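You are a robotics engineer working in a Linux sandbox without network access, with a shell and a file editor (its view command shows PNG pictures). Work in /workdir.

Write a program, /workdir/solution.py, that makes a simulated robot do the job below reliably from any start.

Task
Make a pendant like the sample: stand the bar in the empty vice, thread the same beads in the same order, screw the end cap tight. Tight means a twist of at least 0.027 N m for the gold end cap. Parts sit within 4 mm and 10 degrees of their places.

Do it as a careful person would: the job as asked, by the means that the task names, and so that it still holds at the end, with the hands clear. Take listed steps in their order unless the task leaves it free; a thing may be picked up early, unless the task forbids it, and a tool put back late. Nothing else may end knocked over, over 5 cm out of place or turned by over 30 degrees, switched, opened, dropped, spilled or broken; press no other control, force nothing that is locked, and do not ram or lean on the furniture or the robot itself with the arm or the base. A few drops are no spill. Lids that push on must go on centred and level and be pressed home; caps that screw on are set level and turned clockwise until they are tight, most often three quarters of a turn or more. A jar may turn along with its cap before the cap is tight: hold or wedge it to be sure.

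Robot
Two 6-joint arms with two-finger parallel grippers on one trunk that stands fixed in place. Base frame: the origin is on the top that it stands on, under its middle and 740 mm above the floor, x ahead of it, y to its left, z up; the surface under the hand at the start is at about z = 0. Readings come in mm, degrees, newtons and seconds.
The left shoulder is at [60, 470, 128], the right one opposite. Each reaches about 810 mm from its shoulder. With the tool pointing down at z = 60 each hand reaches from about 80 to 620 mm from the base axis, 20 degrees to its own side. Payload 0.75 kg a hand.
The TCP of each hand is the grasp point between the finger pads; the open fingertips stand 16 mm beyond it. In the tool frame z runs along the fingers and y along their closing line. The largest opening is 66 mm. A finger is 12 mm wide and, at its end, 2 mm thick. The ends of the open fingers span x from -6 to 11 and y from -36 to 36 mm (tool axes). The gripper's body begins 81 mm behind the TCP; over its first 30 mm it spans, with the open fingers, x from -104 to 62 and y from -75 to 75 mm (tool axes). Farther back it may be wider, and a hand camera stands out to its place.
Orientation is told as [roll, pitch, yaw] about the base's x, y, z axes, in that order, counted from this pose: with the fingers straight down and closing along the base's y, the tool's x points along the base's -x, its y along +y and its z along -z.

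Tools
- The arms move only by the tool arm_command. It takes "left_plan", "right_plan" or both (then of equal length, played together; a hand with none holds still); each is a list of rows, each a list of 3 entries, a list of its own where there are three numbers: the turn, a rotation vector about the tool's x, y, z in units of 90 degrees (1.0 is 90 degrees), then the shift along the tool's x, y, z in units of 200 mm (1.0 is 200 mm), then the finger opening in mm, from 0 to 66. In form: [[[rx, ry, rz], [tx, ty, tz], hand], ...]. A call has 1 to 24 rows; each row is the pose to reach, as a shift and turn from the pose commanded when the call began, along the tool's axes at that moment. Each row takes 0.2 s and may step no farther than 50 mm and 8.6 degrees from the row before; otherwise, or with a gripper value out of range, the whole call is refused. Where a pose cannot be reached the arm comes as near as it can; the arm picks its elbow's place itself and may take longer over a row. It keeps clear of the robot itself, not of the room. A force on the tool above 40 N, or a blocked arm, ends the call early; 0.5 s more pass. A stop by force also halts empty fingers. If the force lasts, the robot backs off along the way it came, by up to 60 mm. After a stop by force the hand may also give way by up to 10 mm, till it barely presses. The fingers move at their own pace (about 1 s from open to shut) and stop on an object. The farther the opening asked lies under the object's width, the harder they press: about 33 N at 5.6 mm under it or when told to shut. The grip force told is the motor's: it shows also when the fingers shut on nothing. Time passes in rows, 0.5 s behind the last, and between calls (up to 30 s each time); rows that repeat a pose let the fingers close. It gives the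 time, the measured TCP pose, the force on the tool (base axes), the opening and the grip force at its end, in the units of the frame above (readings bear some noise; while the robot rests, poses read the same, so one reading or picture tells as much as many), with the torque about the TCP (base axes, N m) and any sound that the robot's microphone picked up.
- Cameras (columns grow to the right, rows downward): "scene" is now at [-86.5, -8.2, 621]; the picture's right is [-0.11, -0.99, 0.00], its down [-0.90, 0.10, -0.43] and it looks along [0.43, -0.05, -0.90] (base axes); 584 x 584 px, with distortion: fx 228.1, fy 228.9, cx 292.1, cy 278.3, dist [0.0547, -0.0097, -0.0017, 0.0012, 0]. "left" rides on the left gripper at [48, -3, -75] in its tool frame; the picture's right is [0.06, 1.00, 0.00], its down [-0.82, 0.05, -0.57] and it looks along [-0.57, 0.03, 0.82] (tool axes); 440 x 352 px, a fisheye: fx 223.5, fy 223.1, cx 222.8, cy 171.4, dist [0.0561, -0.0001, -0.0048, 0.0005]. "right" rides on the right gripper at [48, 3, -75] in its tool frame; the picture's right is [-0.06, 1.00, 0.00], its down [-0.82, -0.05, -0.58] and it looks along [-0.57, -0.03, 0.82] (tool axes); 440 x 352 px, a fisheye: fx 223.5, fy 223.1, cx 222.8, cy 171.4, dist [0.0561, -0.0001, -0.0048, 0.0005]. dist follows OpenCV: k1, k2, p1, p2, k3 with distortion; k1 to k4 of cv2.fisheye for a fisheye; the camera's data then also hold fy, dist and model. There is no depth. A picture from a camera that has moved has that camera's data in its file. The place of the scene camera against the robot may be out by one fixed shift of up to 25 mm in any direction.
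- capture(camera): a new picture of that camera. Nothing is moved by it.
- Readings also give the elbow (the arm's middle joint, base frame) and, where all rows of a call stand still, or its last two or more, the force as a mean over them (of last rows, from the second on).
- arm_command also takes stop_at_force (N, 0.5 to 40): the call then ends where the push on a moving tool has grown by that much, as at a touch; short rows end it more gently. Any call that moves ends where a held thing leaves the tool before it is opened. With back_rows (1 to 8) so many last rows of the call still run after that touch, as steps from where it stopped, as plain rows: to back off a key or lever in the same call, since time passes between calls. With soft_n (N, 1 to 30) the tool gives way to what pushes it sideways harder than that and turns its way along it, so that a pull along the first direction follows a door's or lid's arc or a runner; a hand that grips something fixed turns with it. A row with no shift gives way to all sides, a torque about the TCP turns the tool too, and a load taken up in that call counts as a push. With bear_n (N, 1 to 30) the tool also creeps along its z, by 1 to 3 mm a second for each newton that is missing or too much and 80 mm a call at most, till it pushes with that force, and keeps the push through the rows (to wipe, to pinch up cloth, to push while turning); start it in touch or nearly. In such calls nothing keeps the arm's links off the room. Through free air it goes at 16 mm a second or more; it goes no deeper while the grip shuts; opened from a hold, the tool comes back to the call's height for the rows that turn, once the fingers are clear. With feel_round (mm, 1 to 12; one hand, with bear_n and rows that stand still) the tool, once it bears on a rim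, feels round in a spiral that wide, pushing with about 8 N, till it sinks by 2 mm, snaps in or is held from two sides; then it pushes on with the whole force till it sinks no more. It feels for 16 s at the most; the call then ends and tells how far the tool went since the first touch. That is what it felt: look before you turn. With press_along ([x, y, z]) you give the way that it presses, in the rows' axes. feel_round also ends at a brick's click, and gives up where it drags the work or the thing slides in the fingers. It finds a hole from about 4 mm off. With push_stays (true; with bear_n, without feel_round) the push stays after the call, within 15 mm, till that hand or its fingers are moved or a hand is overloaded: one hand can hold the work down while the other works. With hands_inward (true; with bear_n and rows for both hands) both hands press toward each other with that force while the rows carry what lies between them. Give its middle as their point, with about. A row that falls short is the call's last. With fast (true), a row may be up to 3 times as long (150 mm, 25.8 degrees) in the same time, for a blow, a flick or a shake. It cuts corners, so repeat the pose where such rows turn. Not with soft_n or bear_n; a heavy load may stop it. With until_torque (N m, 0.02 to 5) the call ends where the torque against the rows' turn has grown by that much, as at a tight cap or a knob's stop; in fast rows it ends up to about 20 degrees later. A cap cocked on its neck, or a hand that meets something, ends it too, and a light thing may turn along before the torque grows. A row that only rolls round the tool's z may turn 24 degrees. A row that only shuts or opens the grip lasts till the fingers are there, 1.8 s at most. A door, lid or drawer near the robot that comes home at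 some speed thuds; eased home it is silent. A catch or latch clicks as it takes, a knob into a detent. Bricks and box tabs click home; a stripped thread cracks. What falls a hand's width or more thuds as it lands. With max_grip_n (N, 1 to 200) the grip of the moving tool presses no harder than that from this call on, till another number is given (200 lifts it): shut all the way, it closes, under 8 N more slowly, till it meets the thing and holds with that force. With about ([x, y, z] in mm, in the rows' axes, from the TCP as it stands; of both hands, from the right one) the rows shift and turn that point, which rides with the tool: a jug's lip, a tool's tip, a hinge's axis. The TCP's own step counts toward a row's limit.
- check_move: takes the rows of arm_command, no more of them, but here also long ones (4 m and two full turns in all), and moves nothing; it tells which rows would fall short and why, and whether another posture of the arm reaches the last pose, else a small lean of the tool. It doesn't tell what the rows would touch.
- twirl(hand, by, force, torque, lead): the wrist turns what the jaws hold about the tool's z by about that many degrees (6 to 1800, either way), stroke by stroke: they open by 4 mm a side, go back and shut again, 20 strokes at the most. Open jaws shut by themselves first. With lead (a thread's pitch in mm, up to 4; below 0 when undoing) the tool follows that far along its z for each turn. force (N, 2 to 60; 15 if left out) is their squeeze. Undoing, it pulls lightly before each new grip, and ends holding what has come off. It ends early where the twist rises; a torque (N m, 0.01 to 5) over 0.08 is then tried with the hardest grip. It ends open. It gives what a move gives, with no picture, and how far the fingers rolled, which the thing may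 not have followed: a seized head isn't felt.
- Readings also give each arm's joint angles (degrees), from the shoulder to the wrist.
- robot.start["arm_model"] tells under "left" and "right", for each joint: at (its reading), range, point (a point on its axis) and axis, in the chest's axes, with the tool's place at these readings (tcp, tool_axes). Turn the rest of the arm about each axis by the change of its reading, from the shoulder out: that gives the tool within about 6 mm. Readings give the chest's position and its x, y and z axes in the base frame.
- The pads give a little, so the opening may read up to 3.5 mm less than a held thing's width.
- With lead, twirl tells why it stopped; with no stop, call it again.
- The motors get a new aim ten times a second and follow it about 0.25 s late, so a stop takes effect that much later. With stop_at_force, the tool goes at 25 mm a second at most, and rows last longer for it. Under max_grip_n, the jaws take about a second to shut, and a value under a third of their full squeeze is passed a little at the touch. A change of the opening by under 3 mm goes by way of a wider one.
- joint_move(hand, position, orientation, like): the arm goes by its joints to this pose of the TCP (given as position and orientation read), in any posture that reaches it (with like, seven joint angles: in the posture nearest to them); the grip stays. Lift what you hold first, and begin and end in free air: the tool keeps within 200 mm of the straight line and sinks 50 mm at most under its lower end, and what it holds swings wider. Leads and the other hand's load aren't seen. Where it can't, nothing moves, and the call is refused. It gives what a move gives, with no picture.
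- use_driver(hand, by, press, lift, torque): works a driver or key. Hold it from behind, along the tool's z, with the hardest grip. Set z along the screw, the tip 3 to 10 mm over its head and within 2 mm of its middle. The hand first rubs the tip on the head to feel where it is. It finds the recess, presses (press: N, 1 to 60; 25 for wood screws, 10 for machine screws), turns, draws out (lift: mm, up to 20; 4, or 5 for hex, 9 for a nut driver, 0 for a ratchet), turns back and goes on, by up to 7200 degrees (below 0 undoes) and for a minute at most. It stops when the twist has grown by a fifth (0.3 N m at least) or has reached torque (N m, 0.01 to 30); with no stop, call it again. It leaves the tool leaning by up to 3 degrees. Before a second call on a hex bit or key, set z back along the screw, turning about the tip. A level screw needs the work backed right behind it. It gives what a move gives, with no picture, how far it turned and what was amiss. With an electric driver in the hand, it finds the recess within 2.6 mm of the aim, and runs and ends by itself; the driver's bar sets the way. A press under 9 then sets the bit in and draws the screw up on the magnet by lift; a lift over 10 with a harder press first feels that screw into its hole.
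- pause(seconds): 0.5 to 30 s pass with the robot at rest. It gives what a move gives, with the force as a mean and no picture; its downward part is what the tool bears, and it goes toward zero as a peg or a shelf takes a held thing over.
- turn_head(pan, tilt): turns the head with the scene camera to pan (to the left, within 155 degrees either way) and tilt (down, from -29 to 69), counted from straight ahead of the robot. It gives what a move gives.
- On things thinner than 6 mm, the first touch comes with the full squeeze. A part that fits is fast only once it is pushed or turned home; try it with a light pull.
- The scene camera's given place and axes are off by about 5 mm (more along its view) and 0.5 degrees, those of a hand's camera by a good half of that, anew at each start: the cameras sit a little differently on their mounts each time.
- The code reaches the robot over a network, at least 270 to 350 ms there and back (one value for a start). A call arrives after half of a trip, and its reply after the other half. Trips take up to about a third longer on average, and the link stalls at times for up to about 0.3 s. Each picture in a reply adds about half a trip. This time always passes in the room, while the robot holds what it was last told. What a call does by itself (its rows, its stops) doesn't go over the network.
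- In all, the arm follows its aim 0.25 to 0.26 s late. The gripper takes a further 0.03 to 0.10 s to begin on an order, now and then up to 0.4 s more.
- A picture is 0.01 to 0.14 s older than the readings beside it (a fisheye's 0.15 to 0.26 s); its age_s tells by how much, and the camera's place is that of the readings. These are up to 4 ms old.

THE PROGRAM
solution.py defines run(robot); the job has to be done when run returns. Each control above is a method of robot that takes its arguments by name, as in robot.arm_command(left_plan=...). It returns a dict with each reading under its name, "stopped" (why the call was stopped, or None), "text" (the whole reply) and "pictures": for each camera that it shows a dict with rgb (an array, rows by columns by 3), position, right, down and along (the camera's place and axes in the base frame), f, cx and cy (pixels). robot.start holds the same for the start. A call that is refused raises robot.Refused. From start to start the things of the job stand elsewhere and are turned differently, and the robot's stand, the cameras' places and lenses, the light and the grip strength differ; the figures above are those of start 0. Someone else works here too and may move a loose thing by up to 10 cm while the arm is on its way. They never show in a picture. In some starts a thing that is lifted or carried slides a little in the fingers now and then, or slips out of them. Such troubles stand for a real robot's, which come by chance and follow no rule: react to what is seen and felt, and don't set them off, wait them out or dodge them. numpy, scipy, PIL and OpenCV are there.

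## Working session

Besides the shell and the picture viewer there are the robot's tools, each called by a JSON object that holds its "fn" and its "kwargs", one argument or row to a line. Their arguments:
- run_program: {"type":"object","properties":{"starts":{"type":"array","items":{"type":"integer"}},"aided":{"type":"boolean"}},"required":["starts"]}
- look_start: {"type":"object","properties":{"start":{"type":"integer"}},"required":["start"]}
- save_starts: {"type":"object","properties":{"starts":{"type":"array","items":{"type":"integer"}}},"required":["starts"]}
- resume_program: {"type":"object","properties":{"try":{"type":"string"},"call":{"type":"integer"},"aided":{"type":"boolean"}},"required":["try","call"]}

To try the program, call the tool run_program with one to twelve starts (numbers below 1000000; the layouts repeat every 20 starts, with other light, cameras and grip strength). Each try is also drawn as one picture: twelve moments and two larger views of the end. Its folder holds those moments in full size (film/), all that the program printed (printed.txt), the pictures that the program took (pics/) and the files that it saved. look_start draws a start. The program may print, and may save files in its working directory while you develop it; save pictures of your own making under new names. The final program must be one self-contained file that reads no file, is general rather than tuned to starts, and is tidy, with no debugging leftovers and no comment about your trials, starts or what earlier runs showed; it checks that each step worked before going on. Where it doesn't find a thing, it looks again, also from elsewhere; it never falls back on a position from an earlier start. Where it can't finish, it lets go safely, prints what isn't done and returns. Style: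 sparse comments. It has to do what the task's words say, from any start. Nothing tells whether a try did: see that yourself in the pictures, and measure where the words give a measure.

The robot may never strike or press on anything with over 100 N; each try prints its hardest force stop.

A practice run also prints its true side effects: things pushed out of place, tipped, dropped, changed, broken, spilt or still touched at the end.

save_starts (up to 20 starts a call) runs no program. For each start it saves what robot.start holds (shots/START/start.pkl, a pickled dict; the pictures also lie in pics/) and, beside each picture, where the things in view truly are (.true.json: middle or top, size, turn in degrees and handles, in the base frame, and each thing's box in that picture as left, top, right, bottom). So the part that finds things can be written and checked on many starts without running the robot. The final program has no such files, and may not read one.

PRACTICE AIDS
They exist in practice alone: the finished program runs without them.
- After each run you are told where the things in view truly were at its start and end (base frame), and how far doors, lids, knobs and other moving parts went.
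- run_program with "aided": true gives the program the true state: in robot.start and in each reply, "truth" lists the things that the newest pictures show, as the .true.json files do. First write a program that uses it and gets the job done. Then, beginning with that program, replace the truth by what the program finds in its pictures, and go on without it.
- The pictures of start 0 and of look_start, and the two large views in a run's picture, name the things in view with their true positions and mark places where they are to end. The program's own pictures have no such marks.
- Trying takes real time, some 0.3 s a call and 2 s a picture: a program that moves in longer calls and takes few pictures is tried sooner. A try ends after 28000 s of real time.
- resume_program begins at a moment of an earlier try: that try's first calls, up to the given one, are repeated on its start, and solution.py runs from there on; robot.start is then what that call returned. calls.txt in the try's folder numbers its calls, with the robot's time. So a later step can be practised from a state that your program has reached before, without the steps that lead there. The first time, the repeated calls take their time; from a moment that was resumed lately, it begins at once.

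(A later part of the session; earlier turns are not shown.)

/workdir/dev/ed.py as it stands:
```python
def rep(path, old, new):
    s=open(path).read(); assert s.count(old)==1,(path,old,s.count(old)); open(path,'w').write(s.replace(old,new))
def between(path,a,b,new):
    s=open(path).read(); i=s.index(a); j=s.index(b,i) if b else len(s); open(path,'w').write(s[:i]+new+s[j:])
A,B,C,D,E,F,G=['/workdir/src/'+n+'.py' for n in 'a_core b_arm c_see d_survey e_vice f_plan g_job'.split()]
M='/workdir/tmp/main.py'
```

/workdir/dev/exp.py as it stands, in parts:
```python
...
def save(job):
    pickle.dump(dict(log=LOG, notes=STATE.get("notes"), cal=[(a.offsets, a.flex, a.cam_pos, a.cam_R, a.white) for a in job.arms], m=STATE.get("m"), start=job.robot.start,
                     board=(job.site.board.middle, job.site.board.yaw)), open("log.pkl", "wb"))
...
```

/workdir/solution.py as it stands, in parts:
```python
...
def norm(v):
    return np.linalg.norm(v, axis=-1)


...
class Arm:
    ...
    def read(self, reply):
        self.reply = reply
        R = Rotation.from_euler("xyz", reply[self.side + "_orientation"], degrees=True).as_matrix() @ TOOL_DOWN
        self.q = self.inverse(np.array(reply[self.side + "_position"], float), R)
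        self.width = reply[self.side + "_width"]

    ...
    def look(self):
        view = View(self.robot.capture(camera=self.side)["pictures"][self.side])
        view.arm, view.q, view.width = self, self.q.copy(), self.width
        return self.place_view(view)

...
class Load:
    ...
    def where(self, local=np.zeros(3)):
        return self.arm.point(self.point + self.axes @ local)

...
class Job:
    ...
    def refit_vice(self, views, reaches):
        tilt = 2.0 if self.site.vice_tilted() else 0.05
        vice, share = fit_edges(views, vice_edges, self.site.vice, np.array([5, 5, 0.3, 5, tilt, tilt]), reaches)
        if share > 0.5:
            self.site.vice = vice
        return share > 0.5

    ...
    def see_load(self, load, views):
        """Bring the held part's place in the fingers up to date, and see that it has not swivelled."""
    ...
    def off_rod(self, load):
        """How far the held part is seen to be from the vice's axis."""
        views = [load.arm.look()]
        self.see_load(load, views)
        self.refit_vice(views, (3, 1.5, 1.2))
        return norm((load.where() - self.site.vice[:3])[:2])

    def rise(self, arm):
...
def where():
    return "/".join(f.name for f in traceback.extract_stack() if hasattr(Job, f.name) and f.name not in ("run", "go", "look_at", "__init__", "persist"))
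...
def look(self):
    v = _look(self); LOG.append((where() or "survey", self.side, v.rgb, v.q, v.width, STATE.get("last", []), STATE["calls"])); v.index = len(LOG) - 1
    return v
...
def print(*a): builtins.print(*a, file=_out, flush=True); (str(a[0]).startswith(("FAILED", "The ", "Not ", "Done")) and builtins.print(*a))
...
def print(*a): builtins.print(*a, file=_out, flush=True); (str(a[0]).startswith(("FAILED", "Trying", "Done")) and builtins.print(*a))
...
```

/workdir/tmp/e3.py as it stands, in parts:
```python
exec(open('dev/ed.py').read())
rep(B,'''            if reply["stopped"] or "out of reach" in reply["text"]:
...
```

```bash
cd /workdir; cat src/a_core.py src/b_arm.py
```

```text
"""Make a bead pendant like the sample: bar into the vice, beads onto the bar, cap screwed tight.

Lengths are in mm and angles in degrees, in the robot's base frame unless said otherwise.
"""
from contextlib import suppress
from itertools import product

import cv2
import numpy as np
from scipy import ndimage
from scipy.optimize import least_squares
from scipy.spatial.transform import Rotation

UP = np.array([0.0, 0.0, 1.0])
TOOL_DOWN = np.diag([-1.0, 1.0, -1.0])


class Trouble(Exception):
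    """A step that did not work and cannot be made good."""


class Mishap(Trouble):
    """Something went wrong that a new attempt may make good."""


# ---------------------------------------------------------------- geometry

def rot_y(deg):
    c, s = np.cos(np.radians(deg)), np.sin(np.radians(deg))
    return np.array([[c, 0, s], [0, 1, 0], [-s, 0, c]])


def rot_z(deg):
    c, s = np.cos(np.radians(deg)), np.sin(np.radians(deg))
    return np.array([[c, -s, 0], [s, c, 0], [0, 0, 1]])


def from_rotvec(deg):
    return cv2.Rodrigues(np.radians(np.asarray(deg, float)))[0]


def to_rotvec(R):
    return Rotation.from_matrix(R).as_rotvec(degrees=True)


def wrap(deg, period=360.0):
    return (deg + period / 2) % period - period / 2


def norm(v):
    return np.linalg.norm(v, axis=-1)


def unit(v):
    return v / np.maximum(norm(v), 1e-9)[..., None]


def heading(v):
    return np.degrees(np.arctan2(v[1], v[0]))


def flat_dir(deg):
    return rot_z(deg)[:, 0]


def at_height(p, z):
    return np.array([p[0], p[1], z], float)


def tool_axes(yaw, lean=0.0):
    """Fingers down, the camera looking towards `yaw`; with `lean` the tips swing that way too."""
    return rot_z(yaw) @ rot_y(-lean) @ TOOL_DOWN


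def yaw_of(R):
    return heading(R[:, 1]) - 90


def lean_of(R):
    return np.degrees(np.arctan2(-R[2, 0], -R[2, 2]))


# ---------------------------------------------------------------- pictures

class View:
    """A picture together with the place and axes of its camera."""

    def __init__(self, picture):
        self.rgb = np.asarray(picture["rgb"])
        self.focal = np.array([picture["f"], picture.get("fy", picture["f"])], float)
        self.middle = np.array([picture["cx"], picture["cy"]], float)
        self.dist = np.array(picture.get("dist", np.zeros(5)), float)
        self.fisheye = picture.get("model") == "fisheye"
        self.pos = np.array(picture["position"], float)
        u, _, vt = np.linalg.svd(np.array([picture["right"], picture["down"], picture["along"]]).T)
        self.R = u @ vt

    def pixel(self, local):
        k = self.dist
        if self.fisheye:
            r = np.maximum(np.hypot(local[..., 0], local[..., 1]), 1e-9)
            t = np.arctan2(r, local[..., 2])
            s = t * t
            xy = local[..., :2] * (t * (1 + s * (k[0] + s * (k[1] + s * (k[2] + s * k[3])))) / r)[..., None]
        else:
            x, y = np.moveaxis(local[..., :2] / np.maximum(local[..., 2:], 1e-3), -1, 0)
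            s = np.minimum(x * x + y * y, 4.0)
            g = 1 + s * (k[0] + s * (k[1] + s * k[4]))
            xy = np.stack([x * g + 2 * k[2] * x * y + k[3] * (s + 2 * x * x),
                           y * g + 2 * k[3] * x * y + k[2] * (s + 2 * y * y)], -1)
        return xy * self.focal + self.middle

    def project(self, points):
        return self.pixel((np.asarray(points, float) - self.pos) @ self.R)

    def ray(self, uv):
        uv = np.asarray(uv, float)
        guess = (uv - self.middle) / self.focal
        for _ in range(12):
            if self.fisheye:
                t = np.maximum(norm(guess), 1e-9)[..., None]
                local = np.concatenate([guess * np.sin(t) / t, np.cos(t)], -1)
            else:
                local = unit(np.concatenate([guess, np.ones_like(guess[..., :1])], -1))
            guess = guess + 0.85 * (uv - self.pixel(local)) / self.focal
        return local @ self.R.T

    def hit(self, uv, z):
        d = self.ray(uv)
        return self.pos + d * ((z - self.pos[2]) / np.minimum(d[..., 2], -1e-3))[..., None]

    def px_per_mm(self, point):
        return self.focal[0] / norm(np.asarray(point) - self.pos)

    def inside(self, uv, margin=0):
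        h, w = self.rgb.shape[:2]
        return ((uv[..., 0] >= margin) & (uv[..., 0] <= w - 1 - margin)
                & (uv[..., 1] >= margin) & (uv[..., 1] <= h - 1 - margin))


def sample(image, uv):
    """Bilinear values of a float32 image at any array of pixels."""
    flat = np.asarray(uv, np.float32).reshape(-1, 2)
    pad = np.zeros((-len(flat) % 1024, 2), np.float32)
    grid = np.concatenate([flat, pad]).reshape(-1, 1024, 2)
    out = cv2.remap(image, grid, None, cv2.INTER_LINEAR, borderMode=cv2.BORDER_REPLICATE)
    return out.reshape(-1, *image.shape[2:])[:len(flat)].reshape(uv.shape[:-1] + image.shape[2:])


def find_edges(image, uv, normal, reach, sign=0):
    """Offsets along the normals to the strongest steps in the image, and their strengths.

    With a sign, only steps that rise (1) or fall (-1) along the normal count.
    """
    t = np.arange(-reach - 1.5, reach + 1.51, 0.25)
    values = sample(image, uv[:, None] + t[None, :, None] * normal[:, None])
    step = values[:, 4:] - values[:, :-4]
    if step.ndim == 3:
        step = norm(step)
    else:
        sign = np.reshape(sign, (-1, 1))
        step = np.where(sign, np.maximum(step * sign, 0), np.abs(step))
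    t = t[2:-2]
    best = (step * (np.abs(t) <= reach) * (1 - 0.3 * np.abs(t) / reach)).argmax(1)
    peak = step[np.arange(len(uv)), best]
    weight = np.maximum(step - 0.6 * peak[:, None], 0) * (np.abs(t[None] - t[best][:, None]) < 1.8)
    return (weight * t).sum(1) / (weight.sum(1) + 1e-9), peak


def fit_outline(image, outline, x0, reaches, spread, sign=0, faint=0.0):
    """Fit parameters so that outline(x) -> (pixels, normals, valid) lies on edges of the image.

    Returns the parameters and the share of the valid points that met an edge.
    """
    x0 = np.array(x0, float)
    x, share = x0.copy(), 0.0
    for reach in reaches:
        uv, normal, valid = outline(x)
        offset, strength = find_edges(image, uv, normal, reach, sign)
        use = valid & (strength > faint)
        if use.sum() < len(x) + 3:
            return x, 0.0
        target = uv + normal * offset[:, None]

        def misfit(y):
            return np.r_[((outline(y)[0] - target) * normal).sum(1)[use], (y - x0) / spread * 0.3]

        fit = least_squares(misfit, x, loss="cauchy", f_scale=max(0.35, reach / 8), max_nfev=12)
        x = fit.x
        share = (np.abs(fit.fun[:use.sum()]) < 0.6).sum() / valid.sum()
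    return x, share


def outline_of(view, points, tangents, shift=0.0):
    """Pixels and unit normals (to the left of the tangents, seen from the camera) of 3D edge points."""
    uv = view.project(points + shift)
    d = unit(view.project(points + shift + 0.01 * unit(tangents)) - uv)
    return uv, np.stack([d[..., 1], -d[..., 0]], -1)


def along_edges(edges, count):
    """Points and tangents spread over straight edges, leaving out their ends."""
    t = np.linspace(0.12, 0.88, count)[:, None]
    points = np.concatenate([a + t * (b - a) for a, b in edges])
    return points, np.repeat([b - a for a, b in edges], count, axis=0)


# ---------------------------------------------------------------- arms

TIP_Z = 16.0
TIPS = np.array([0.0, 0.0, TIP_Z])
LEAST_BEND = 18.0
OPEN = 66.0
WRIST_LIMIT, ROLL_LIMIT = 121.0, 165.0
# Edges of a finger's end in the tool frame, y counted from the pad.
FINGER_EDGES = np.array([[[12.3, 11.3, -3.3], [8.6, 1.9, 15.9]],
                         [[8.6, -0.1, 15.9], [-1.1, -0.1, 15.9]],
                         [[-1.1, -0.1, 15.9], [-11.8, 3.0, -13.3]]])
FRICTION = np.array([0.24, 0.55, 0.5, 0.1, 0.12, 0.3])
SAG = np.array([0.0, 1.15, 0.6, 0.2, 0.0, 0.0])
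SHOULDER_STIFFNESS = 143000.0


class Arm:
    """One arm: its kinematics, the errors of its readings, its moves and its camera.

    Poses handed in and out are true ones; the robot's own numbers are called read or aimed.
    """

    def __init__(self, robot, side):
        self.robot, self.side = robot, side
        model = robot.start["arm_model"][side]
        joint = np.array(model["point"], float)
        self.shoulder = joint[1] + robot.start["chest position"]
        self.upper, self.fore = norm(joint[3] - joint[1]), norm(joint[5] - joint[3])
        self.hand = norm(np.array(model["tcp"]) - joint[5])
        self.offsets = np.zeros(6)
        self.flex = np.zeros(6)
        self.white = np.ones(3)
        self.opening = OPEN
        self.read(robot.start)
        self.aim = self.forward(self.q)
        self.lag = np.zeros(6)
        first = View(robot.start["pictures"][side])
        p, R = self.forward(self.q)
        self.cam_pos = R.T @ (first.pos - p)
        self.cam_R = self.told_cam_R = R.T @ first.R

    # kinematics

    def forward(self, q):
        plane = rot_z(q[0])
        fore = plane @ rot_y(q[1] + q[2])
        R = fore @ rot_z(q[3]) @ rot_y(q[4]) @ rot_z(q[5])
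        wrist = self.shoulder + self.upper * (plane @ rot_y(q[1]))[:, 2] + self.fore * fore[:, 2]
        return wrist + self.hand * R[:, 2], R

    def inverse(self, p, R):
        d = p - self.hand * R[:, 2] - self.shoulder
        a, b, c = self.upper, self.fore, norm(d)
        bend = np.arccos(np.clip((c * c - a * a - b * b) / (2 * a * b), -1, 1))
        lift = np.arctan2(np.hypot(d[0], d[1]), d[2]) - np.arctan2(b * np.sin(bend), a + b * np.cos(bend))
        arm = [heading(d), np.degrees(lift), np.degrees(bend)]
        W = (rot_z(arm[0]) @ rot_y(arm[1] + arm[2])).T @ R
        wrist = [np.arctan2(W[1, 2], W[0, 2]), np.arccos(np.clip(W[2, 2], -1, 1)), np.arctan2(W[2, 1], -W[2, 0])]
        return np.r_[arm, np.degrees(wrist)]

    def loads(self, q):
        """How much the hand's weight bears on each joint, near 1 at most."""
        p, R = self.forward(q)
        plane = rot_z(q[0])
        mass = p - 120 * R[:, 2] - 20 * R[:, 0]
        wrist = p - self.hand * R[:, 2]
        elbow = self.shoulder + self.upper * (plane @ rot_y(q[1]))[:, 2]
        fore = plane @ rot_y(q[1] + q[2])
        joints = [(self.shoulder, plane[:, 1], 600), (elbow, plane[:, 1], 300),
                  (wrist, fore[:, 2], 100), (wrist, (fore @ rot_z(q[3]))[:, 1], 100)]
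        return np.array([0] + [(axis[1] * (mass - at)[0] - axis[0] * (mass - at)[1]) / arm
                               for at, axis, arm in joints] + [0])

    def true_pose(self, q):
        return self.forward(q + self.offsets + self.flex * self.loads(q))

    def joints_for(self, p, R):
        q = self.inverse(p, R) - self.offsets
        return q - self.flex * self.loads(q)

    def can_reach(self, p, R, bend=LEAST_BEND):
        q = self.joints_for(p, R)
        return bool(bend < q[2] < 158 and -80 < q[1] < 78 and abs(q[3]) < 100 and 12 < q[4] < WRIST_LIMIT
                    and abs(q[5]) < ROLL_LIMIT)

    def within_reach(self, p, R):
        """The pose itself or, where it lies too far out, the same fingertips with the hand leaning."""
        tips = p + R @ TIPS
        axis = unit(np.cross(tips - self.shoulder, UP))
        for lean in np.arange(0, 45, 0.5):
            turned = from_rotvec(axis * lean) @ R
            q = self.joints_for(tips - turned @ TIPS, turned)
            if q[2] > LEAST_BEND and q[4] < WRIST_LIMIT + 2:
                break
        return tips - turned @ TIPS, turned

    # readings

    def read(self, reply):
        self.reply = reply
        R = Rotation.from_euler("xyz", reply[self.side + "_orientation"], degrees=True).as_matrix() @ TOOL_DOWN
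        self.q = self.inverse(np.array(reply[self.side + "_position"], float), R)
        self.width = reply[self.side + "_width"]

    @property
    def pose(self):
        return self.true_pose(self.q)

    def point(self, local):
        p, R = self.pose
        return p + R @ local

    def look(self):
        view = View(self.robot.capture(camera=self.side)["pictures"][self.side])
        view.arm, view.q, view.width = self, self.q.copy(), self.width
        return self.place_view(view)

    def place_view(self, view):
        view.tool = p, R = self.true_pose(view.q)
        view.pos, view.R = p + R @ self.cam_pos, R @ self.cam_R
        return view

    def find_own_fingers(self, views):
        """Correct the camera's place on the hand by where the open fingertips show."""
        found = []
        for view in views:
            p, R = view.tool
            edges = []
            for side in (-1, 1):
                ends = (FINGER_EDGES + [0, view.width / 2, 0]) * [1, side, 1]
                edges += list(ends if side < 0 else ends[:, ::-1])
            points, tangents = along_edges(edges, 10)

            def outline(x):
                uv, normal = outline_of(view, p + (points - x) @ R.T, tangents @ R.T)
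                return uv, normal, np.ones(len(uv), bool)

            grey = cv2.GaussianBlur(view.rgb.astype(np.float32).mean(2), (0, 0), 0.6)
            shift, share = fit_outline(grey, outline, np.zeros(3), (24, 14, 8, 4, 3, 3), 8.0, sign=1)
            if share > 0.8:
                found.append(shift)
        if found:
            self.cam_pos = self.cam_pos + np.median(found, axis=0)
        return len(found)

    # moves

    def send(self, aims, opening=None, **options):
        """Play joint aims as rows, splitting those that would step too far."""
        self.opening = self.opening if opening is None else float(opening)
        poses = [self.aim]
        for p, R in map(self.forward, aims):
            p0, R0 = poses[-1]
            turn = to_rotvec(R0.T @ R)
            rolls_only = norm(turn[:2]) + norm(p - p0) < 0.1
            n = int(1 + max(norm(p - p0) / 48, norm(turn) / (23 if rolls_only else 8.3)))
            poses += [(p0 + t * (p - p0), R0 @ from_rotvec(t * turn)) for t in np.arange(1, n) / n] + [(p, R)]
        for i in range(1, len(poses), 24):
            p0, R0 = self.aim
            rows = [[(to_rotvec(R0.T @ R) / 90).tolist(), (R0.T @ (p - p0) / 200).tolist(), self.opening]
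                    for p, R in poses[i:i + 24]]
            reply = self.robot.arm_command(**{self.side + "_plan": rows}, **options)
            self.read(reply)
            self.aim = poses[i:i + 24][-1]
            if reply["stopped"] or "out of reach" in reply["text"]:
                self.aim = self.forward(self.q)
                self.regain_aim()
                if reply["stopped"]:
                    raise Mishap(reply["stopped"])
                break

    def regain_aim(self):
        """Rows are relative; a joint move is the only order that names an absolute pose."""
        p, R = self.forward(self.q - self.sag(self.q))
        angles = Rotation.from_matrix(R @ TOOL_DOWN).as_euler("xyz", degrees=True)
        with suppress(self.robot.Refused):
            self.read(self.robot.joint_move(hand=self.side, position=p.tolist(), orientation=angles.tolist(),
                                            like=self.reply[self.side + "_joint angles"]))
            self.aim, self.lag = (p, R), np.zeros(6)

    def sag(self, q):
        return SAG * self.loads(q)

    def line(self, p, R, step, start=None):
        """True poses along a straight line; the roll takes the way that its joint allows."""
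        p0, R0 = self.pose if start is None else start
        q0, q1 = self.inverse(p0, R0), self.inverse(p, R)
        turn = wrap(q1[0] - q0[0]) - (q1[5] - q0[5])
        rest = to_rotvec(R0.T @ rot_z(-turn) @ R)
        if norm(rest) > 60:
            spin = to_rotvec(R @ R0.T)[2]
            turn += wrap(spin - turn)
            rest = to_rotvec(R0.T @ rot_z(-turn) @ R)
        n = int(max(1, np.ceil(norm(p - p0) / step), np.ceil((abs(turn) + norm(rest)) / 6.5)))
        return [(p0 + t * (p - p0), rot_z(t * turn) @ R0 @ from_rotvec(t * rest)) for t in np.arange(1, n + 1) / n]

    def follow(self, poses, opening=None, hold=1, **options):
        """Go through true poses, aiming each joint ahead by its friction and sag."""
        aims, last = [], self.q
        for pose in poses:
            q = self.joints_for(*self.within_reach(*pose))
            self.lag = np.clip(self.lag + 4 * (q - last), -FRICTION, FRICTION)
            aims.append(q + self.lag - self.sag(q))
            last = q
        self.send(aims + aims[-1:] * hold, opening, **options)

    def move(self, p, R=None, opening=None, step=25.0, **options):
        self.follow(self.line(np.asarray(p, float), self.pose[1] if R is None else R, step), opening, **options)

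    def swung(self, local, z):
        """The joint readings at which the shoulder alone has brought the tool's point `local` to height z."""
        q, shoulder = self.q.copy(), np.eye(6)[1]
        for _ in range(3):
            here, there = (p[2] + R[2] @ local for p, R in map(self.true_pose, (q, q + shoulder)))
            q += shoulder * (z - here) / (there - here)
        return q

    def resting_aim(self):
        """The present aim without the lead that would let the big joints creep."""
        aim = self.inverse(*self.aim) - self.lag * [1, 1, 1, 0, 0, 0]
        self.lag[:3] = 0
        return aim

    def steer(self, point, local, tolerance=0.5):
        """Aim the tool's point `local` at `point` with the wrist, which has the least friction.

        A difference in height is left to the shoulder.
        """
        for _ in range(6):
            q = self.swung(local, point[2])
            here, *nudged = [(p + R @ local)[:2] for p, R in map(self.true_pose, q + np.eye(6)[[0, 3, 4]] * [[0], [1], [1]])]
            if norm(point[:2] - here) < tolerance:
                break
            aim = self.resting_aim()
            aim[3:5] += 0.7 * np.linalg.solve((nudged - here).T, point[:2] - here)
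            self.send([aim])

    def swing(self, local, z):
        """Raise or lower the tool's point `local` by the shoulder alone, the other joints held by their friction."""
        aim, q = self.resting_aim(), self.swung(local, z)
        self.lag[1] = np.sign(q[1] - self.q[1]) * FRICTION[1]
        turn = np.eye(6)[1] * ((q + self.lag - self.sag(q))[1] - aim[1])
        steps = int(np.ceil(abs(turn[1]) / 0.3))
        self.send([aim + turn * min(1, k / steps) for k in range(1, steps + 2)])

    def give(self, local):
        """How far a swing must be aimed past what the tool's point `local` rests on for each newton of push."""
        return norm((self.point(local) - self.shoulder)[:2]) ** 2 / SHOULDER_STIFFNESS

    def ease_down(self, local, z):
        """Lower the tool's point `local` past z, or till a light push takes it no farther."""
        stride, heights = np.clip(4.5 * self.give(local), 1.3, 7), [np.inf, np.inf, self.point(local)[2]]
        while heights[-1] > z and heights[-3] - heights[-1] > 0.4 * stride:
            self.swing(local, max(heights[-1] - stride, z - 4))
            heights.append(self.point(local)[2])

    def touch(self, local, expected, lowest):
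        """Lower the tool's point `local` till it stops following: at about the expected height, or for long."""
        z, heights = self.point(local)[2], [np.inf] * 8
        while heights[-1] > lowest:
            z = min(z, heights[-1]) - 1.2
            self.swing(local, z)
            heights.append(self.point(local)[2])
            stalled = heights[-4] - heights[-1] < 1.3 if heights[-1] < expected + 3 else heights[-9] - heights[-1] < 3
            if stalled or heights[-1] - z > max(1.8, 12 * self.give(local)):
                break

    def grip(self, opening, **options):
        self.send([self.resting_aim()] * 2, opening, **options)

    def roll(self, by):
        """Turn the last joint alone. Returns the torque read against a clockwise turn."""
        aim, steps = self.resting_aim(), int(np.ceil(abs(by) / 20 + 1e-6))
        self.send([aim + np.eye(6)[5] * by * k / steps for k in range(1, steps + 1)])
        return -self.forward(self.q)[1][:, 2] @ self.reply[self.side + "_wrist_torque"]
```

```bash
cd /workdir; cp -r src tmp/src_bak8; python - <<'E'
exec(open('dev/ed.py').read())
rep(G,'''        """How far the held part is seen to be from the vice's axis."""
        views = [load.arm.look()]
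        self.see_load(load, views)
        self.refit_vice(views, (3, 1.5, 1.2))
        return norm((load.where() - self.site.vice[:3])[:2])
''','''        """How far the held part is from the vice's axis, by its last two sightings."""
        views, before = [load.arm.look()], load.where()
        self.see_load(load, views)
        self.refit_vice(views, (3, 1.5, 1.2))
        return norm(((before + load.where()) / 2 - self.site.vice[:3])[:2])
''')
E
cat src/*.py > solution.py; cp solution.py tmp/solution_v3.py; python -m pyflakes solution.py 2>&1 | head; python -c "
import ast;ast.parse(open('/workdir/solution.py').read());print('ok')"; grep -n "open(\|pickle\|truth\|import " solution.py; wc solution.py
```

```text
python3.13: No module named pyflakes
ok
5:from contextlib import suppress
6:from itertools import product
8:import cv2
9:import numpy as np
10:from scipy import ndimage
11:from scipy.optimize import least_squares
12:from scipy.spatial.transform import Rotation
  2286  13157 105920 solution.py
```

{"fn": "run_program", "kwargs": {
  "starts": [1020,1021,1022,1023,1024,1025,1026,1027,1028,1029]
}}

```text
start 1020: the program ran to its end; ended at 1350 s after 790 calls; force stops 0; side effects: none; picture: runs/047_start1020/film.png
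truly, at the start (base frame, mm): bead vice middle [162.0, -145.0, 24.0], turned -174.0 degrees; pendant bar middle [181.0, -83.0, 57.0], turned 0.0 degrees; silver spacer bead middle [353.0, 113.0, 4.0], turned -138.0 degrees; teal drum bead middle [129.0, 76.0, 6.0], turned 56.0 degrees; purple drum bead middle [208.0, 12.0, 18.0], turned 43.0 degrees; orange drum bead middle [59.0, 158.0, 6.0], turned -55.0 degrees; blue drum bead middle [426.0, 78.0, 6.0], turned 4.0 degrees; silver spacer bead middle [281.0, 2.0, 16.0], turned 152.0 degrees; gold end cap middle [150.0, 28.0, 18.0], turned 80.0 degrees; sample pendant middle [260.0, -145.0, 64.0], turned -90.0 degrees; green drum bead middle [269.0, 106.0, 18.0], turned -90.0 degrees; pink drum bead middle [221.0, 150.0, 18.0], turned -90.0 degrees; beading board middle [221.0, -10.0, 13.0], turned -90.0 degrees
truly, at the end (base frame, mm): bead vice middle [162.0, -144.0, 24.0], turned 177.0 degrees; pendant bar middle [162.0, -144.0, 66.0], turned -5.0 degrees; silver spacer bead middle [162.0, -144.0, 46.0], turned 153.0 degrees; teal drum bead middle [162.0, -145.0, 55.0], turned 119.0 degrees; purple drum bead middle [162.0, -145.0, 66.0], turned 19.0 degrees; orange drum bead middle [162.0, -144.0, 77.0], turned -50.0 degrees; blue drum bead middle [162.0, -144.0, 88.0], turned -31.0 degrees; silver spacer bead middle [162.0, -144.0, 98.0], turned 177.0 degrees; gold end cap middle [162.0, -144.0, 109.0], turned 70.0 degrees; sample pendant middle [260.0, -145.0, 64.0], turned -90.0 degrees; pink drum bead middle [221.0, 150.0, 18.0], turned -90.0 degrees; green drum bead middle [269.0, 106.0, 18.0], turned -90.0 degrees
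The sample, from the vice up: silver, teal, purple, orange, blue, silver
Done: the cap took a twist of 0.050 N m.

start 1021: the program ran to its end; ended at 1020 s after 651 calls; force stops 0; side effects: none; picture: runs/047_start1021/film.png
truly, at the start (base frame, mm): bead vice middle [183.0, -182.0, 12.0], turned -89.0 degrees; pendant bar middle [269.0, 133.0, 57.0], turned 180.0 degrees; silver spacer bead middle [159.0, 44.0, 16.0], turned 0.0 degrees; teal drum bead middle [350.0, 42.0, 6.0], turned -32.0 degrees; purple drum bead middle [154.0, 1.0, 18.0], turned 143.0 degrees; orange drum bead middle [324.0, -22.0, 6.0], turned -175.0 degrees; silver spacer bead middle [89.0, -53.0, 4.0], turned 83.0 degrees; gold end cap middle [302.0, -98.0, 18.0], turned 74.0 degrees; beading board middle [229.0, 60.0, 13.0], turned 90.0 degrees; green drum bead middle [181.0, -56.0, 18.0], turned 90.0 degrees; pink drum bead middle [229.0, -100.0, 18.0], turned 90.0 degrees; sample pendant middle [190.0, 195.0, 64.0], turned 90.0 degrees
truly, at the end (base frame, mm): bead vice middle [184.0, -182.0, 12.0], turned -97.0 degrees; silver spacer bead middle [186.0, -182.0, 86.0], turned -4.0 degrees; teal drum bead middle [185.0, -181.0, 43.0], turned -30.0 degrees; purple drum bead middle [185.0, -182.0, 54.0], turned 130.0 degrees; orange drum bead middle [185.0, -182.0, 65.0], turned -112.0 degrees; blue drum bead middle [185.0, -182.0, 76.0], turned -157.0 degrees; gold end cap middle [185.0, -182.0, 97.0], turned 80.0 degrees; sample pendant middle [190.0, 195.0, 64.0], turned 90.0 degrees; pink drum bead middle [229.0, -100.0, 18.0], turned 90.0 degrees; beading board middle [229.0, 60.0, 13.0], turned 90.0 degrees; green drum bead middle [181.0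, -56.0, 18.0], turned 90.0 degrees
The sample, from the vice up: silver, teal, purple, orange, blue, silver
Done: the cap took a twist of 0.042 N m.

start 1022: the program ran to its end; ended at 1176 s after 741 calls; force stops 0; side effects: none; picture: runs/047_start1022/film.png
truly, at the start (base frame, mm): bead vice middle [293.0, 11.0, 24.0], turned 74.0 degrees; pendant bar middle [275.0, 86.0, 57.0], turned -179.0 degrees; silver spacer bead middle [159.0, 5.0, 16.0], turned 11.0 degrees; teal drum bead middle [188.0, -43.0, 18.0], turned -61.0 degrees; purple drum bead middle [206.0, -217.0, 6.0], turned 113.0 degrees; orange drum bead middle [367.0, 168.0, 6.0], turned -39.0 degrees; blue drum bead middle [323.0, -81.0, 7.0], turned -85.0 degrees; silver spacer bead middle [303.0, 103.0, 16.0], turned -148.0 degrees; gold end cap middle [111.0, 86.0, 6.0], turned 97.0 degrees; beading board middle [236.0, 12.0, 13.0], turned 91.0 degrees; sample pendant middle [196.0, 147.0, 64.0], turned 91.0 degrees; pink drum bead middle [238.0, -148.0, 18.0], turned 91.0 degrees; green drum bead middle [189.0, -105.0, 18.0], turned 91.0 degrees
truly, at the end (base frame, mm): bead vice middle [292.0, 11.0, 24.0], turned 63.0 degrees; pendant bar middle [293.0, 10.0, 66.0], turned -119.0 degrees; teal drum bead middle [293.0, 10.0, 55.0], turned -36.0 degrees; purple drum bead middle [292.0, 10.0, 66.0], turned -158.0 degrees; orange drum bead middle [293.0, 10.0, 77.0], turned -74.0 degrees; blue drum bead middle [293.0, 10.0, 88.0], turned -117.0 degrees; silver spacer bead middle [293.0, 10.0, 98.0], turned -178.0 degrees; gold end cap middle [293.0, 10.0, 109.0], turned 119.0 degrees; sample pendant middle [196.0, 146.0, 64.0], turned 91.0 degrees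; pink drum bead middle [238.0, -148.0, 18.0], turned 91.0 degrees; green drum bead middle [189.0, -105.0, 18.0], turned 91.0 degrees
The sample, from the vice up: silver, teal, purple, orange, blue, silver
Done: the cap took a twist of 0.046 N m.

start 1023: the program ran to its end; ended at 1416 s after 875 calls; force stops 0; side effects: none; picture: runs/047_start1023/film.png
truly, at the start (base frame, mm): bead vice middle [174.0, 138.0, 24.0], turned 159.0 degrees; pendant bar middle [269.0, 183.0, 57.0], turned 180.0 degrees; silver spacer bead middle [189.0, 34.0, 16.0], turned -152.0 degrees; teal drum bead middle [199.0, -79.0, 18.0], turned -141.0 degrees; purple drum bead middle [293.0, 110.0, 18.0], turned 83.0 degrees; orange drum bead middle [272.0, -125.0, 6.0], turned -6.0 degrees; blue drum bead middle [439.0, -38.0, 6.0], turned 114.0 degrees; silver spacer bead middle [404.0, -9.0, 4.0], turned -177.0 degrees; gold end cap middle [261.0, 124.0, 18.0], turned 104.0 degrees; pink drum bead middle [229.0, -50.0, 18.0], turned 90.0 degrees; green drum bead middle [181.0, -6.0, 18.0], turned 90.0 degrees; beading board middle [229.0, 110.0, 13.0], turned 90.0 degrees; sample pendant middle [190.0, 245.0, 64.0], turned 90.0 degrees
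truly, at the end (base frame, mm): bead vice middle [175.0, 136.0, 24.0], turned 146.0 degrees; silver spacer bead middle [175.0, 136.0, 46.0], turned -161.0 degrees; teal drum bead middle [174.0, 136.0, 55.0], turned -144.0 degrees; purple drum bead middle [174.0, 136.0, 66.0], turned 55.0 degrees; orange drum bead middle [174.0, 136.0, 77.0], turned -23.0 degrees; blue drum bead middle [174.0, 136.0, 88.0], turned 112.0 degrees; silver spacer bead middle [174.0, 135.0, 98.0], turned -105.0 degrees; gold end cap middle [174.0, 135.0, 109.0], turned 76.0 degrees; sample pendant middle [190.0, 245.0, 64.0], turned 90.0 degrees; beading board middle [229.0, 110.0, 13.0], turned 90.0 degrees; pink drum bead middle [229.0, -50.0, 18.0], turned 90.0 degrees
The sample, from the vice up: silver, teal, purple, orange, blue, silver
Done: the cap took a twist of 0.144 N m.

start 1024: the program ran to its end; ended at 1298 s after 755 calls; force stops 0; side effects: none; picture: runs/047_start1024/film.png
truly, at the start (base frame, mm): bead vice middle [282.0, 103.0, 19.0], turned -77.0 degrees; pendant bar middle [219.0, 133.0, 57.0], turned 180.0 degrees; silver spacer bead middle [135.0, -145.0, 4.0], turned -103.0 degrees; teal drum bead middle [123.0, 49.0, 18.0], turned 173.0 degrees; purple drum bead middle [357.0, -168.0, 6.0], turned -141.0 degrees; orange drum bead middle [320.0, -156.0, 6.0], turned -54.0 degrees; blue drum bead middle [121.0, -9.0, 18.0], turned -78.0 degrees; silver spacer bead middle [51.0, -196.0, 4.0], turned 130.0 degrees; gold end cap middle [146.0, 248.0, 18.0], turned -16.0 degrees; pink drum bead middle [179.0, -100.0, 18.0], turned 90.0 degrees; sample pendant middle [140.0, 195.0, 64.0], turned 90.0 degrees; beading board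 middle [179.0, 60.0, 13.0], turned 90.0 degrees; green drum bead middle [131.0, -56.0, 18.0], turned 90.0 degrees
truly, at the end (base frame, mm): bead vice middle [293.0, 103.0, 12.0], turned -89.0 degrees; pendant bar middle [293.0, 103.0, 54.0], turned -91.0 degrees; teal drum bead middle [293.0, 103.0, 43.0], turned 169.0 degrees; purple drum bead middle [293.0, 103.0, 54.0], turned -125.0 degrees; orange drum bead middle [292.0, 102.0, 65.0], turned -63.0 degrees; blue drum bead middle [292.0, 102.0, 76.0], turned 162.0 degrees; silver spacer bead middle [292.0, 102.0, 86.0], turned -103.0 degrees; gold end cap middle [293.0, 103.0, 97.0], turned 0.0 degrees; sample pendant middle [140.0, 195.0, 64.0], turned 90.0 degrees; pink drum bead middle [179.0, -100.0, 18.0], turned 90.0 degrees; beading board middle [179.0, 60.0, 13.0], turned 90.0 degrees
The sample, from the vice up: silver, teal, purple, orange, blue, silver
Done: the cap took a twist of 0.128 N m.

start 1025: the program ran to its end; ended at 1247 s after 826 calls; force stops 0; side effects: none; picture: runs/047_start1025/film.png
truly, at the start (base frame, mm): bead vice middle [170.0, -50.0, 24.0], turned 1.0 degrees; pendant bar middle [219.0, 83.0, 57.0], turned 180.0 degrees; teal drum bead middle [139.0, 270.0, 6.0], turned -138.0 degrees; purple drum bead middle [363.0, -63.0, 6.0], turned 116.0 degrees; orange drum bead middle [344.0, 119.0, 6.0], turned 45.0 degrees; blue drum bead middle [244.0, 174.0, 18.0], turned 115.0 degrees; silver spacer bead middle [295.0, 17.0, 4.0], turned 38.0 degrees; gold end cap middle [169.0, -120.0, 18.0], turned 110.0 degrees; beading board middle [179.0, 10.0, 13.0], turned 90.0 degrees; sample pendant middle [140.0, 145.0, 64.0], turned 90.0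 degrees; pink drum bead middle [179.0, -150.0, 18.0], turned 90.0 degrees; green drum bead middle [131.0, -106.0, 18.0], turned 90.0 degrees
truly, at the end (base frame, mm): bead vice middle [170.0, -49.0, 24.0], turned -12.0 degrees; pendant bar middle [170.0, -49.0, 66.0], turned 166.0 degrees; silver spacer bead middle [171.0, -49.0, 98.0], turned -155.0 degrees; teal drum bead middle [171.0, -49.0, 55.0], turned -164.0 degrees; purple drum bead middle [171.0, -49.0, 66.0], turned 135.0 degrees; orange drum bead middle [170.0, -49.0, 77.0], turned -9.0 degrees; blue drum bead middle [171.0, -49.0, 88.0], turned 70.0 degrees; silver spacer bead middle [170.0, -50.0, 46.0], turned 22.0 degrees; gold end cap middle [170.0, -49.0, 109.0], turned -145.0 degrees; pink drum bead middle [179.0, -150.0, 18.0], turned 90.0 degrees; sample pendant middle [140.0, 145.0, 64.0], turned 90.0 degrees; green drum bead middle [131.0, -106.0, 18.0], turned 90.0 degrees
The sample, from the vice up: silver, teal, purple, orange, blue, silver
Done: the cap took a twist of 0.088 N m.

start 1026: the program ran to its end; ended at 1207 s after 782 calls; force stops 0; side effects: none; picture: runs/047_start1026/film.png
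truly, at the start (base frame, mm): bead vice middle [102.0, -219.0, 12.0], turned 165.0 degrees; pendant bar middle [269.0, 33.0, 57.0], turned 180.0 degrees; silver spacer bead middle [274.0, -150.0, 16.0], turned 77.0 degrees; teal drum bead middle [426.0, -69.0, 6.0], turned -13.0 degrees; purple drum bead middle [291.0, -45.0, 18.0], turned 88.0 degrees; orange drum bead middle [107.0, -157.0, 6.0], turned 147.0 degrees; blue drum bead middle [221.0, 187.0, 6.0], turned 18.0 degrees; silver spacer bead middle [85.0, -108.0, 4.0], turned -85.0 degrees; gold end cap middle [307.0, -97.0, 18.0], turned 73.0 degrees; pink drum bead middle [229.0, -200.0, 18.0], turned 90.0 degrees; green drum bead middle [181.0, -156.0, 18.0], turned 90.0 degrees
truly, at the end (base frame, mm): bead vice middle [102.0, -219.0, 12.0], turned 156.0 degrees; silver spacer bead middle [103.0, -217.0, 86.0], turned 136.0 degrees; teal drum bead middle [102.0, -219.0, 43.0], turned -18.0 degrees; purple drum bead middle [102.0, -219.0, 54.0], turned 81.0 degrees; orange drum bead middle [103.0, -218.0, 65.0], turned 152.0 degrees; blue drum bead middle [102.0, -218.0, 76.0], turned -127.0 degrees; silver spacer bead middle [102.0, -219.0, 34.0], turned -113.0 degrees; gold end cap middle [103.0, -217.0, 97.0], turned 76.0 degrees; pink drum bead middle [229.0, -200.0, 18.0], turned 90.0 degrees; green drum bead middle [181.0, -156.0, 18.0], turned 90.0 degrees; sample pendant middle [190.0, 95.0, 64.0], turned 90.0 degrees; beading board middle [229.0, -40.0, 13.0], turned 90.0 degrees
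The sample, from the vice up: silver, teal, purple, orange, blue, silver
Done: the cap took a twist of 0.085 N m.

start 1027: the program ran to its end; ended at 1406 s after 863 calls; force stops 0; side effects: none; picture: runs/047_start1027/film.png
truly, at the start (base frame, mm): bead vice middle [279.0, 274.0, 18.0], turned 68.0 degrees; pendant bar middle [256.0, 131.0, 57.0], turned -180.0 degrees; silver spacer bead middle [282.0, -173.0, 4.0], turned 133.0 degrees; teal drum bead middle [359.0, 146.0, 6.0], turned -115.0 degrees; purple drum bead middle [235.0, 163.0, 18.0], turned 22.0 degrees; orange drum bead middle [439.0, -82.0, 6.0], turned 111.0 degrees; blue drum bead middle [65.0, -71.0, 6.0], turned 37.0 degrees; silver spacer bead middle [326.0, 8.0, 4.0], turned 140.0 degrees; gold end cap middle [285.0, -91.0, 18.0], turned -70.0 degrees; pink drum bead middle [218.0, -102.0, 18.0], turned 90.0 degrees; green drum bead middle [169.0, -59.0, 18.0], turned 90.0 degrees; beading board middle [217.0, 58.0, 13.0], turned 90.0 degrees; sample pendant middle [177.0, 193.0, 64.0], turned 90.0 degrees
truly, at the end (base frame, mm): bead vice middle [280.0, 284.0, 12.0], turned 58.0 degrees; pendant bar middle [281.0, 284.0, 54.0], turned -122.0 degrees; silver spacer bead middle [282.0, 283.0, 86.0], turned -107.0 degrees; teal drum bead middle [281.0, 283.0, 43.0], turned -124.0 degrees; purple drum bead middle [281.0, 283.0, 54.0], turned 24.0 degrees; orange drum bead middle [282.0, 284.0, 65.0], turned 147.0 degrees; blue drum bead middle [282.0, 283.0, 76.0], turned 64.0 degrees; gold end cap middle [282.0, 283.0, 97.0], turned -37.0 degrees; sample pendant middle [177.0, 193.0, 64.0], turned 90.0 degrees; pink drum bead middle [218.0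, -102.0, 18.0], turned 90.0 degrees; green drum bead middle [170.0, -59.0, 18.0], turned 90.0 degrees; beading board middle [217.0, 58.0, 13.0], turned 90.0 degrees
The sample, from the vice up: silver, teal, purple, orange, blue, silver
Done: the cap took a twist of 0.060 N m.

start 1028: the program ran to its end; ended at 1205 s after 787 calls; force stops 0; side effects: none; picture: runs/047_start1028/film.png
truly, at the start (base frame, mm): bead vice middle [215.0, -40.0, 24.0], turned 124.0 degrees; pendant bar middle [219.0, 33.0, 57.0], turned 180.0 degrees; silver spacer bead middle [297.0, -230.0, 4.0], turned 172.0 degrees; teal drum bead middle [207.0, 204.0, 6.0], turned 20.0 degrees; purple drum bead middle [301.0, -139.0, 6.0], turned 25.0 degrees; orange drum bead middle [294.0, -191.0, 6.0], turned -133.0 degrees; blue drum bead middle [46.0, -209.0, 6.0], turned 120.0 degrees; silver spacer bead middle [232.0, 81.0, 16.0], turned -39.0 degrees; gold end cap middle [367.0, 95.0, 6.0], turned 170.0 degrees; pink drum bead middle [179.0, -200.0, 18.0], turned 90.0 degrees; green drum bead middle [131.0, -156.0, 18.0], turned 90.0 degrees; beading board middle [179.0, -40.0, 13.0], turned 90.0 degrees
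truly, at the end (base frame, mm): bead vice middle [214.0, -41.0, 24.0], turned 115.0 degrees; silver spacer bead middle [214.0, -42.0, 98.0], turned 159.0 degrees; teal drum bead middle [214.0, -41.0, 55.0], turned -34.0 degrees; purple drum bead middle [215.0, -41.0, 66.0], turned 8.0 degrees; orange drum bead middle [215.0, -41.0, 77.0], turned -126.0 degrees; blue drum bead middle [215.0, -41.0, 88.0], turned -56.0 degrees; gold end cap middle [214.0, -41.0, 109.0], turned 129.0 degrees; pink drum bead middle [179.0, -200.0, 18.0], turned 90.0 degrees; green drum bead middle [131.0, -156.0, 18.0], turned 90.0 degrees; sample pendant middle [140.0, 95.0, 64.0], turned 90.0 degrees
The sample, from the vice up: silver, teal, purple, orange, blue, silver
Done: the cap took a twist of 0.101 N m.

start 1029: the program ran to its end; ended at 1362 s after 858 calls; force stops 0; side effects: none; picture: runs/047_start1029/film.png
truly, at the start (base frame, mm): bead vice middle [147.0, -136.0, 12.0], turned 137.0 degrees; pendant bar middle [219.0, 183.0, 57.0], turned 180.0 degrees; silver spacer bead middle [297.0, 31.0, 4.0], turned 20.0 degrees; teal drum bead middle [119.0, 146.0, 18.0], turned 158.0 degrees; purple drum bead middle [333.0, 120.0, 6.0], turned -136.0 degrees; orange drum bead middle [250.0, 175.0, 18.0], turned -63.0 degrees; blue drum bead middle [222.0, -30.0, 18.0], turned -85.0 degrees; silver spacer bead middle [290.0, 210.0, 4.0], turned -142.0 degrees; gold end cap middle [187.0, 70.0, 18.0], turned -139.0 degrees; beading board middle [179.0, 110.0, 13.0], turned 90.0 degrees; pink drum bead middle [179.0, -50.0, 18.0], turned 90.0 degrees; sample pendant middle [140.0, 245.0, 64.0], turned 90.0 degrees; green drum bead middle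 [131.0, -6.0, 18.0], turned 90.0 degrees
truly, at the end (base frame, mm): bead vice middle [147.0, -134.0, 12.0], turned 125.0 degrees; silver spacer bead middle [146.0, -134.0, 34.0], turned 18.0 degrees; teal drum bead middle [147.0, -134.0, 43.0], turned 170.0 degrees; purple drum bead middle [147.0, -134.0, 54.0], turned -169.0 degrees; orange drum bead middle [147.0, -134.0, 65.0], turned -138.0 degrees; blue drum bead middle [146.0, -134.0, 76.0], turned -99.0 degrees; silver spacer bead middle [147.0, -134.0, 86.0], turned 171.0 degrees; gold end cap middle [147.0, -134.0, 97.0], turned -154.0 degrees; sample pendant middle [140.0, 245.0, 64.0], turned 90.0 degrees; beading board middle [179.0, 110.0, 13.0], turned 90.0 degrees; pink drum bead middle [179.0, -50.0, 18.0], turned 90.0 degrees
The sample, from the vice up: silver, teal, purple, orange, blue, silver
Done: the cap took a twist of 0.107 N m.
```

View /workdir/runs/047_start1021/film.png

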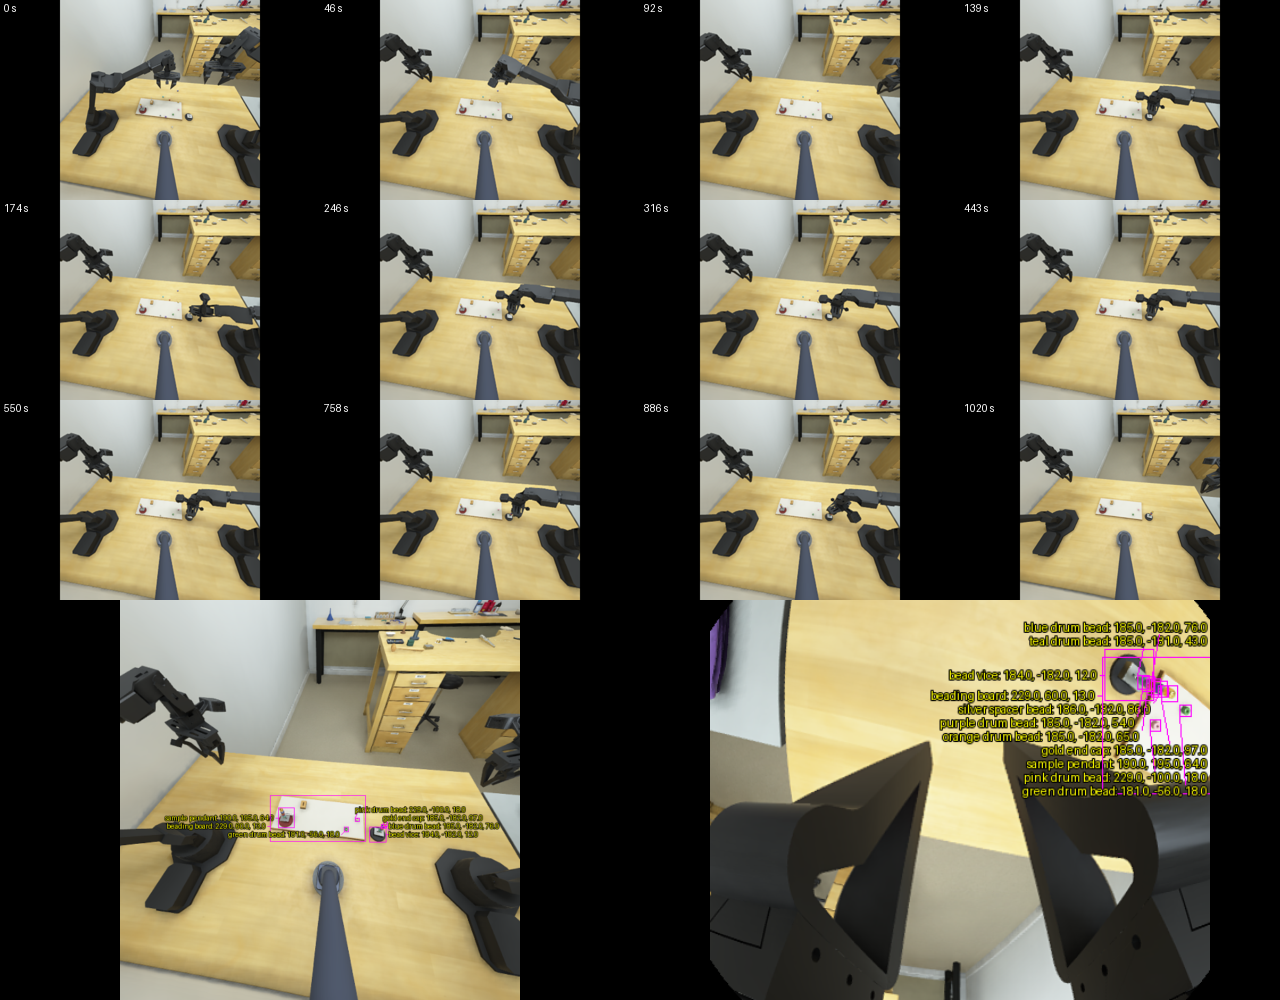

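```bash
cd /workdir; cat dev/pics.py; for s in 20 21 22 23 24 25 26 27 28 29; do echo 10$s $(ls runs/047_start10$s/pics/*.png | wc -l) $(ls runs/047_start10$s/pics/*.png | tail -4 | xargs -n1 basename); grep -ci "thud\|crack" runs/047_start10$s/calls.txt; done; tail -5 runs/047_start1021/calls.txt | cut -c1-250
```

```text
import sys,glob,os
from PIL import Image, ImageDraw
run,a,b=sys.argv[1],int(sys.argv[2]),int(sys.argv[3]); cols=int(sys.argv[4]) if len(sys.argv)>4 else 4
out=sys.argv[5] if len(sys.argv)>5 else 'm'
fs=[f for f in sorted(glob.glob(f'/workdir/runs/{run}/pics/*.png')) if a<=int(os.path.basename(f).split('_')[0])<=b and 'scene' not in f]
W=Image.new('RGB',(440*cols,352*-(-len(fs)//cols)))
for k,f in enumerate(fs):
    im=Image.open(f).convert('RGB'); ImageDraw.Draw(im).text((5,5),os.path.basename(f),fill='red'); W.paste(im,(440*(k%cols),352*(k//cols)))
W.save(f'/workdir/tmp/{out}.png')
1020 176 835_right.png 838_right.png 840_right.png 842_right.png
0
1021 138 692_right.png 695_right.png 697_right.png 699_right.png
0
1022 152 784_left.png 787_left.png 789_left.png 791_left.png
0
1023 166 924_left.png 927_left.png 929_left.png 931_left.png
0
1024 147 799_left.png 803_left.png 805_left.png 807_left.png
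0
1025 173 871_right.png 874_right.png 876_right.png 878_right.png
0
1026 150 827_right.png 830_right.png 832_right.png 834_right.png
0
1027 166 910_left.png 913_left.png 915_left.png 917_left.png
0
1028 155 831_left.png 834_left.png 836_left.png 838_left.png
0
1029 158 906_right.png 909_right.png 911_right.png 913_right.png
0
647 1012.4 s arm_command
648 1012.7 s capture
649 1014.9 s arm_command
650 1019.2 s arm_command
651 1020.2 s joint_move
```

```bash
cd /workdir; cat > dev/ends.py <<'E'
import sys,glob,os
from PIL import Image, ImageDraw
runs=sorted(glob.glob(f'/workdir/runs/{sys.argv[1]}_start*'))
cols=5
W=Image.new('RGB',(360*cols,420*-(-len(runs)//cols)))
for k,r in enumerate(runs):
    f=sorted(glob.glob(r+'/pics/*.png'),key=lambda f:int(os.path.basename(f).split('_')[0]))[-1]
    im=Image.open(f).convert('RGB').crop((110,0,230,140)).resize((360,420),Image.BICUBIC); ImageDraw.Draw(im).text((5,5),os.path.basename(r),fill='red'); W.paste(im,(360*(k%cols),420*(k//cols)))
W.save('/workdir/tmp/m.png')
E
python dev/ends.py 047
```

```text
(no output)
```

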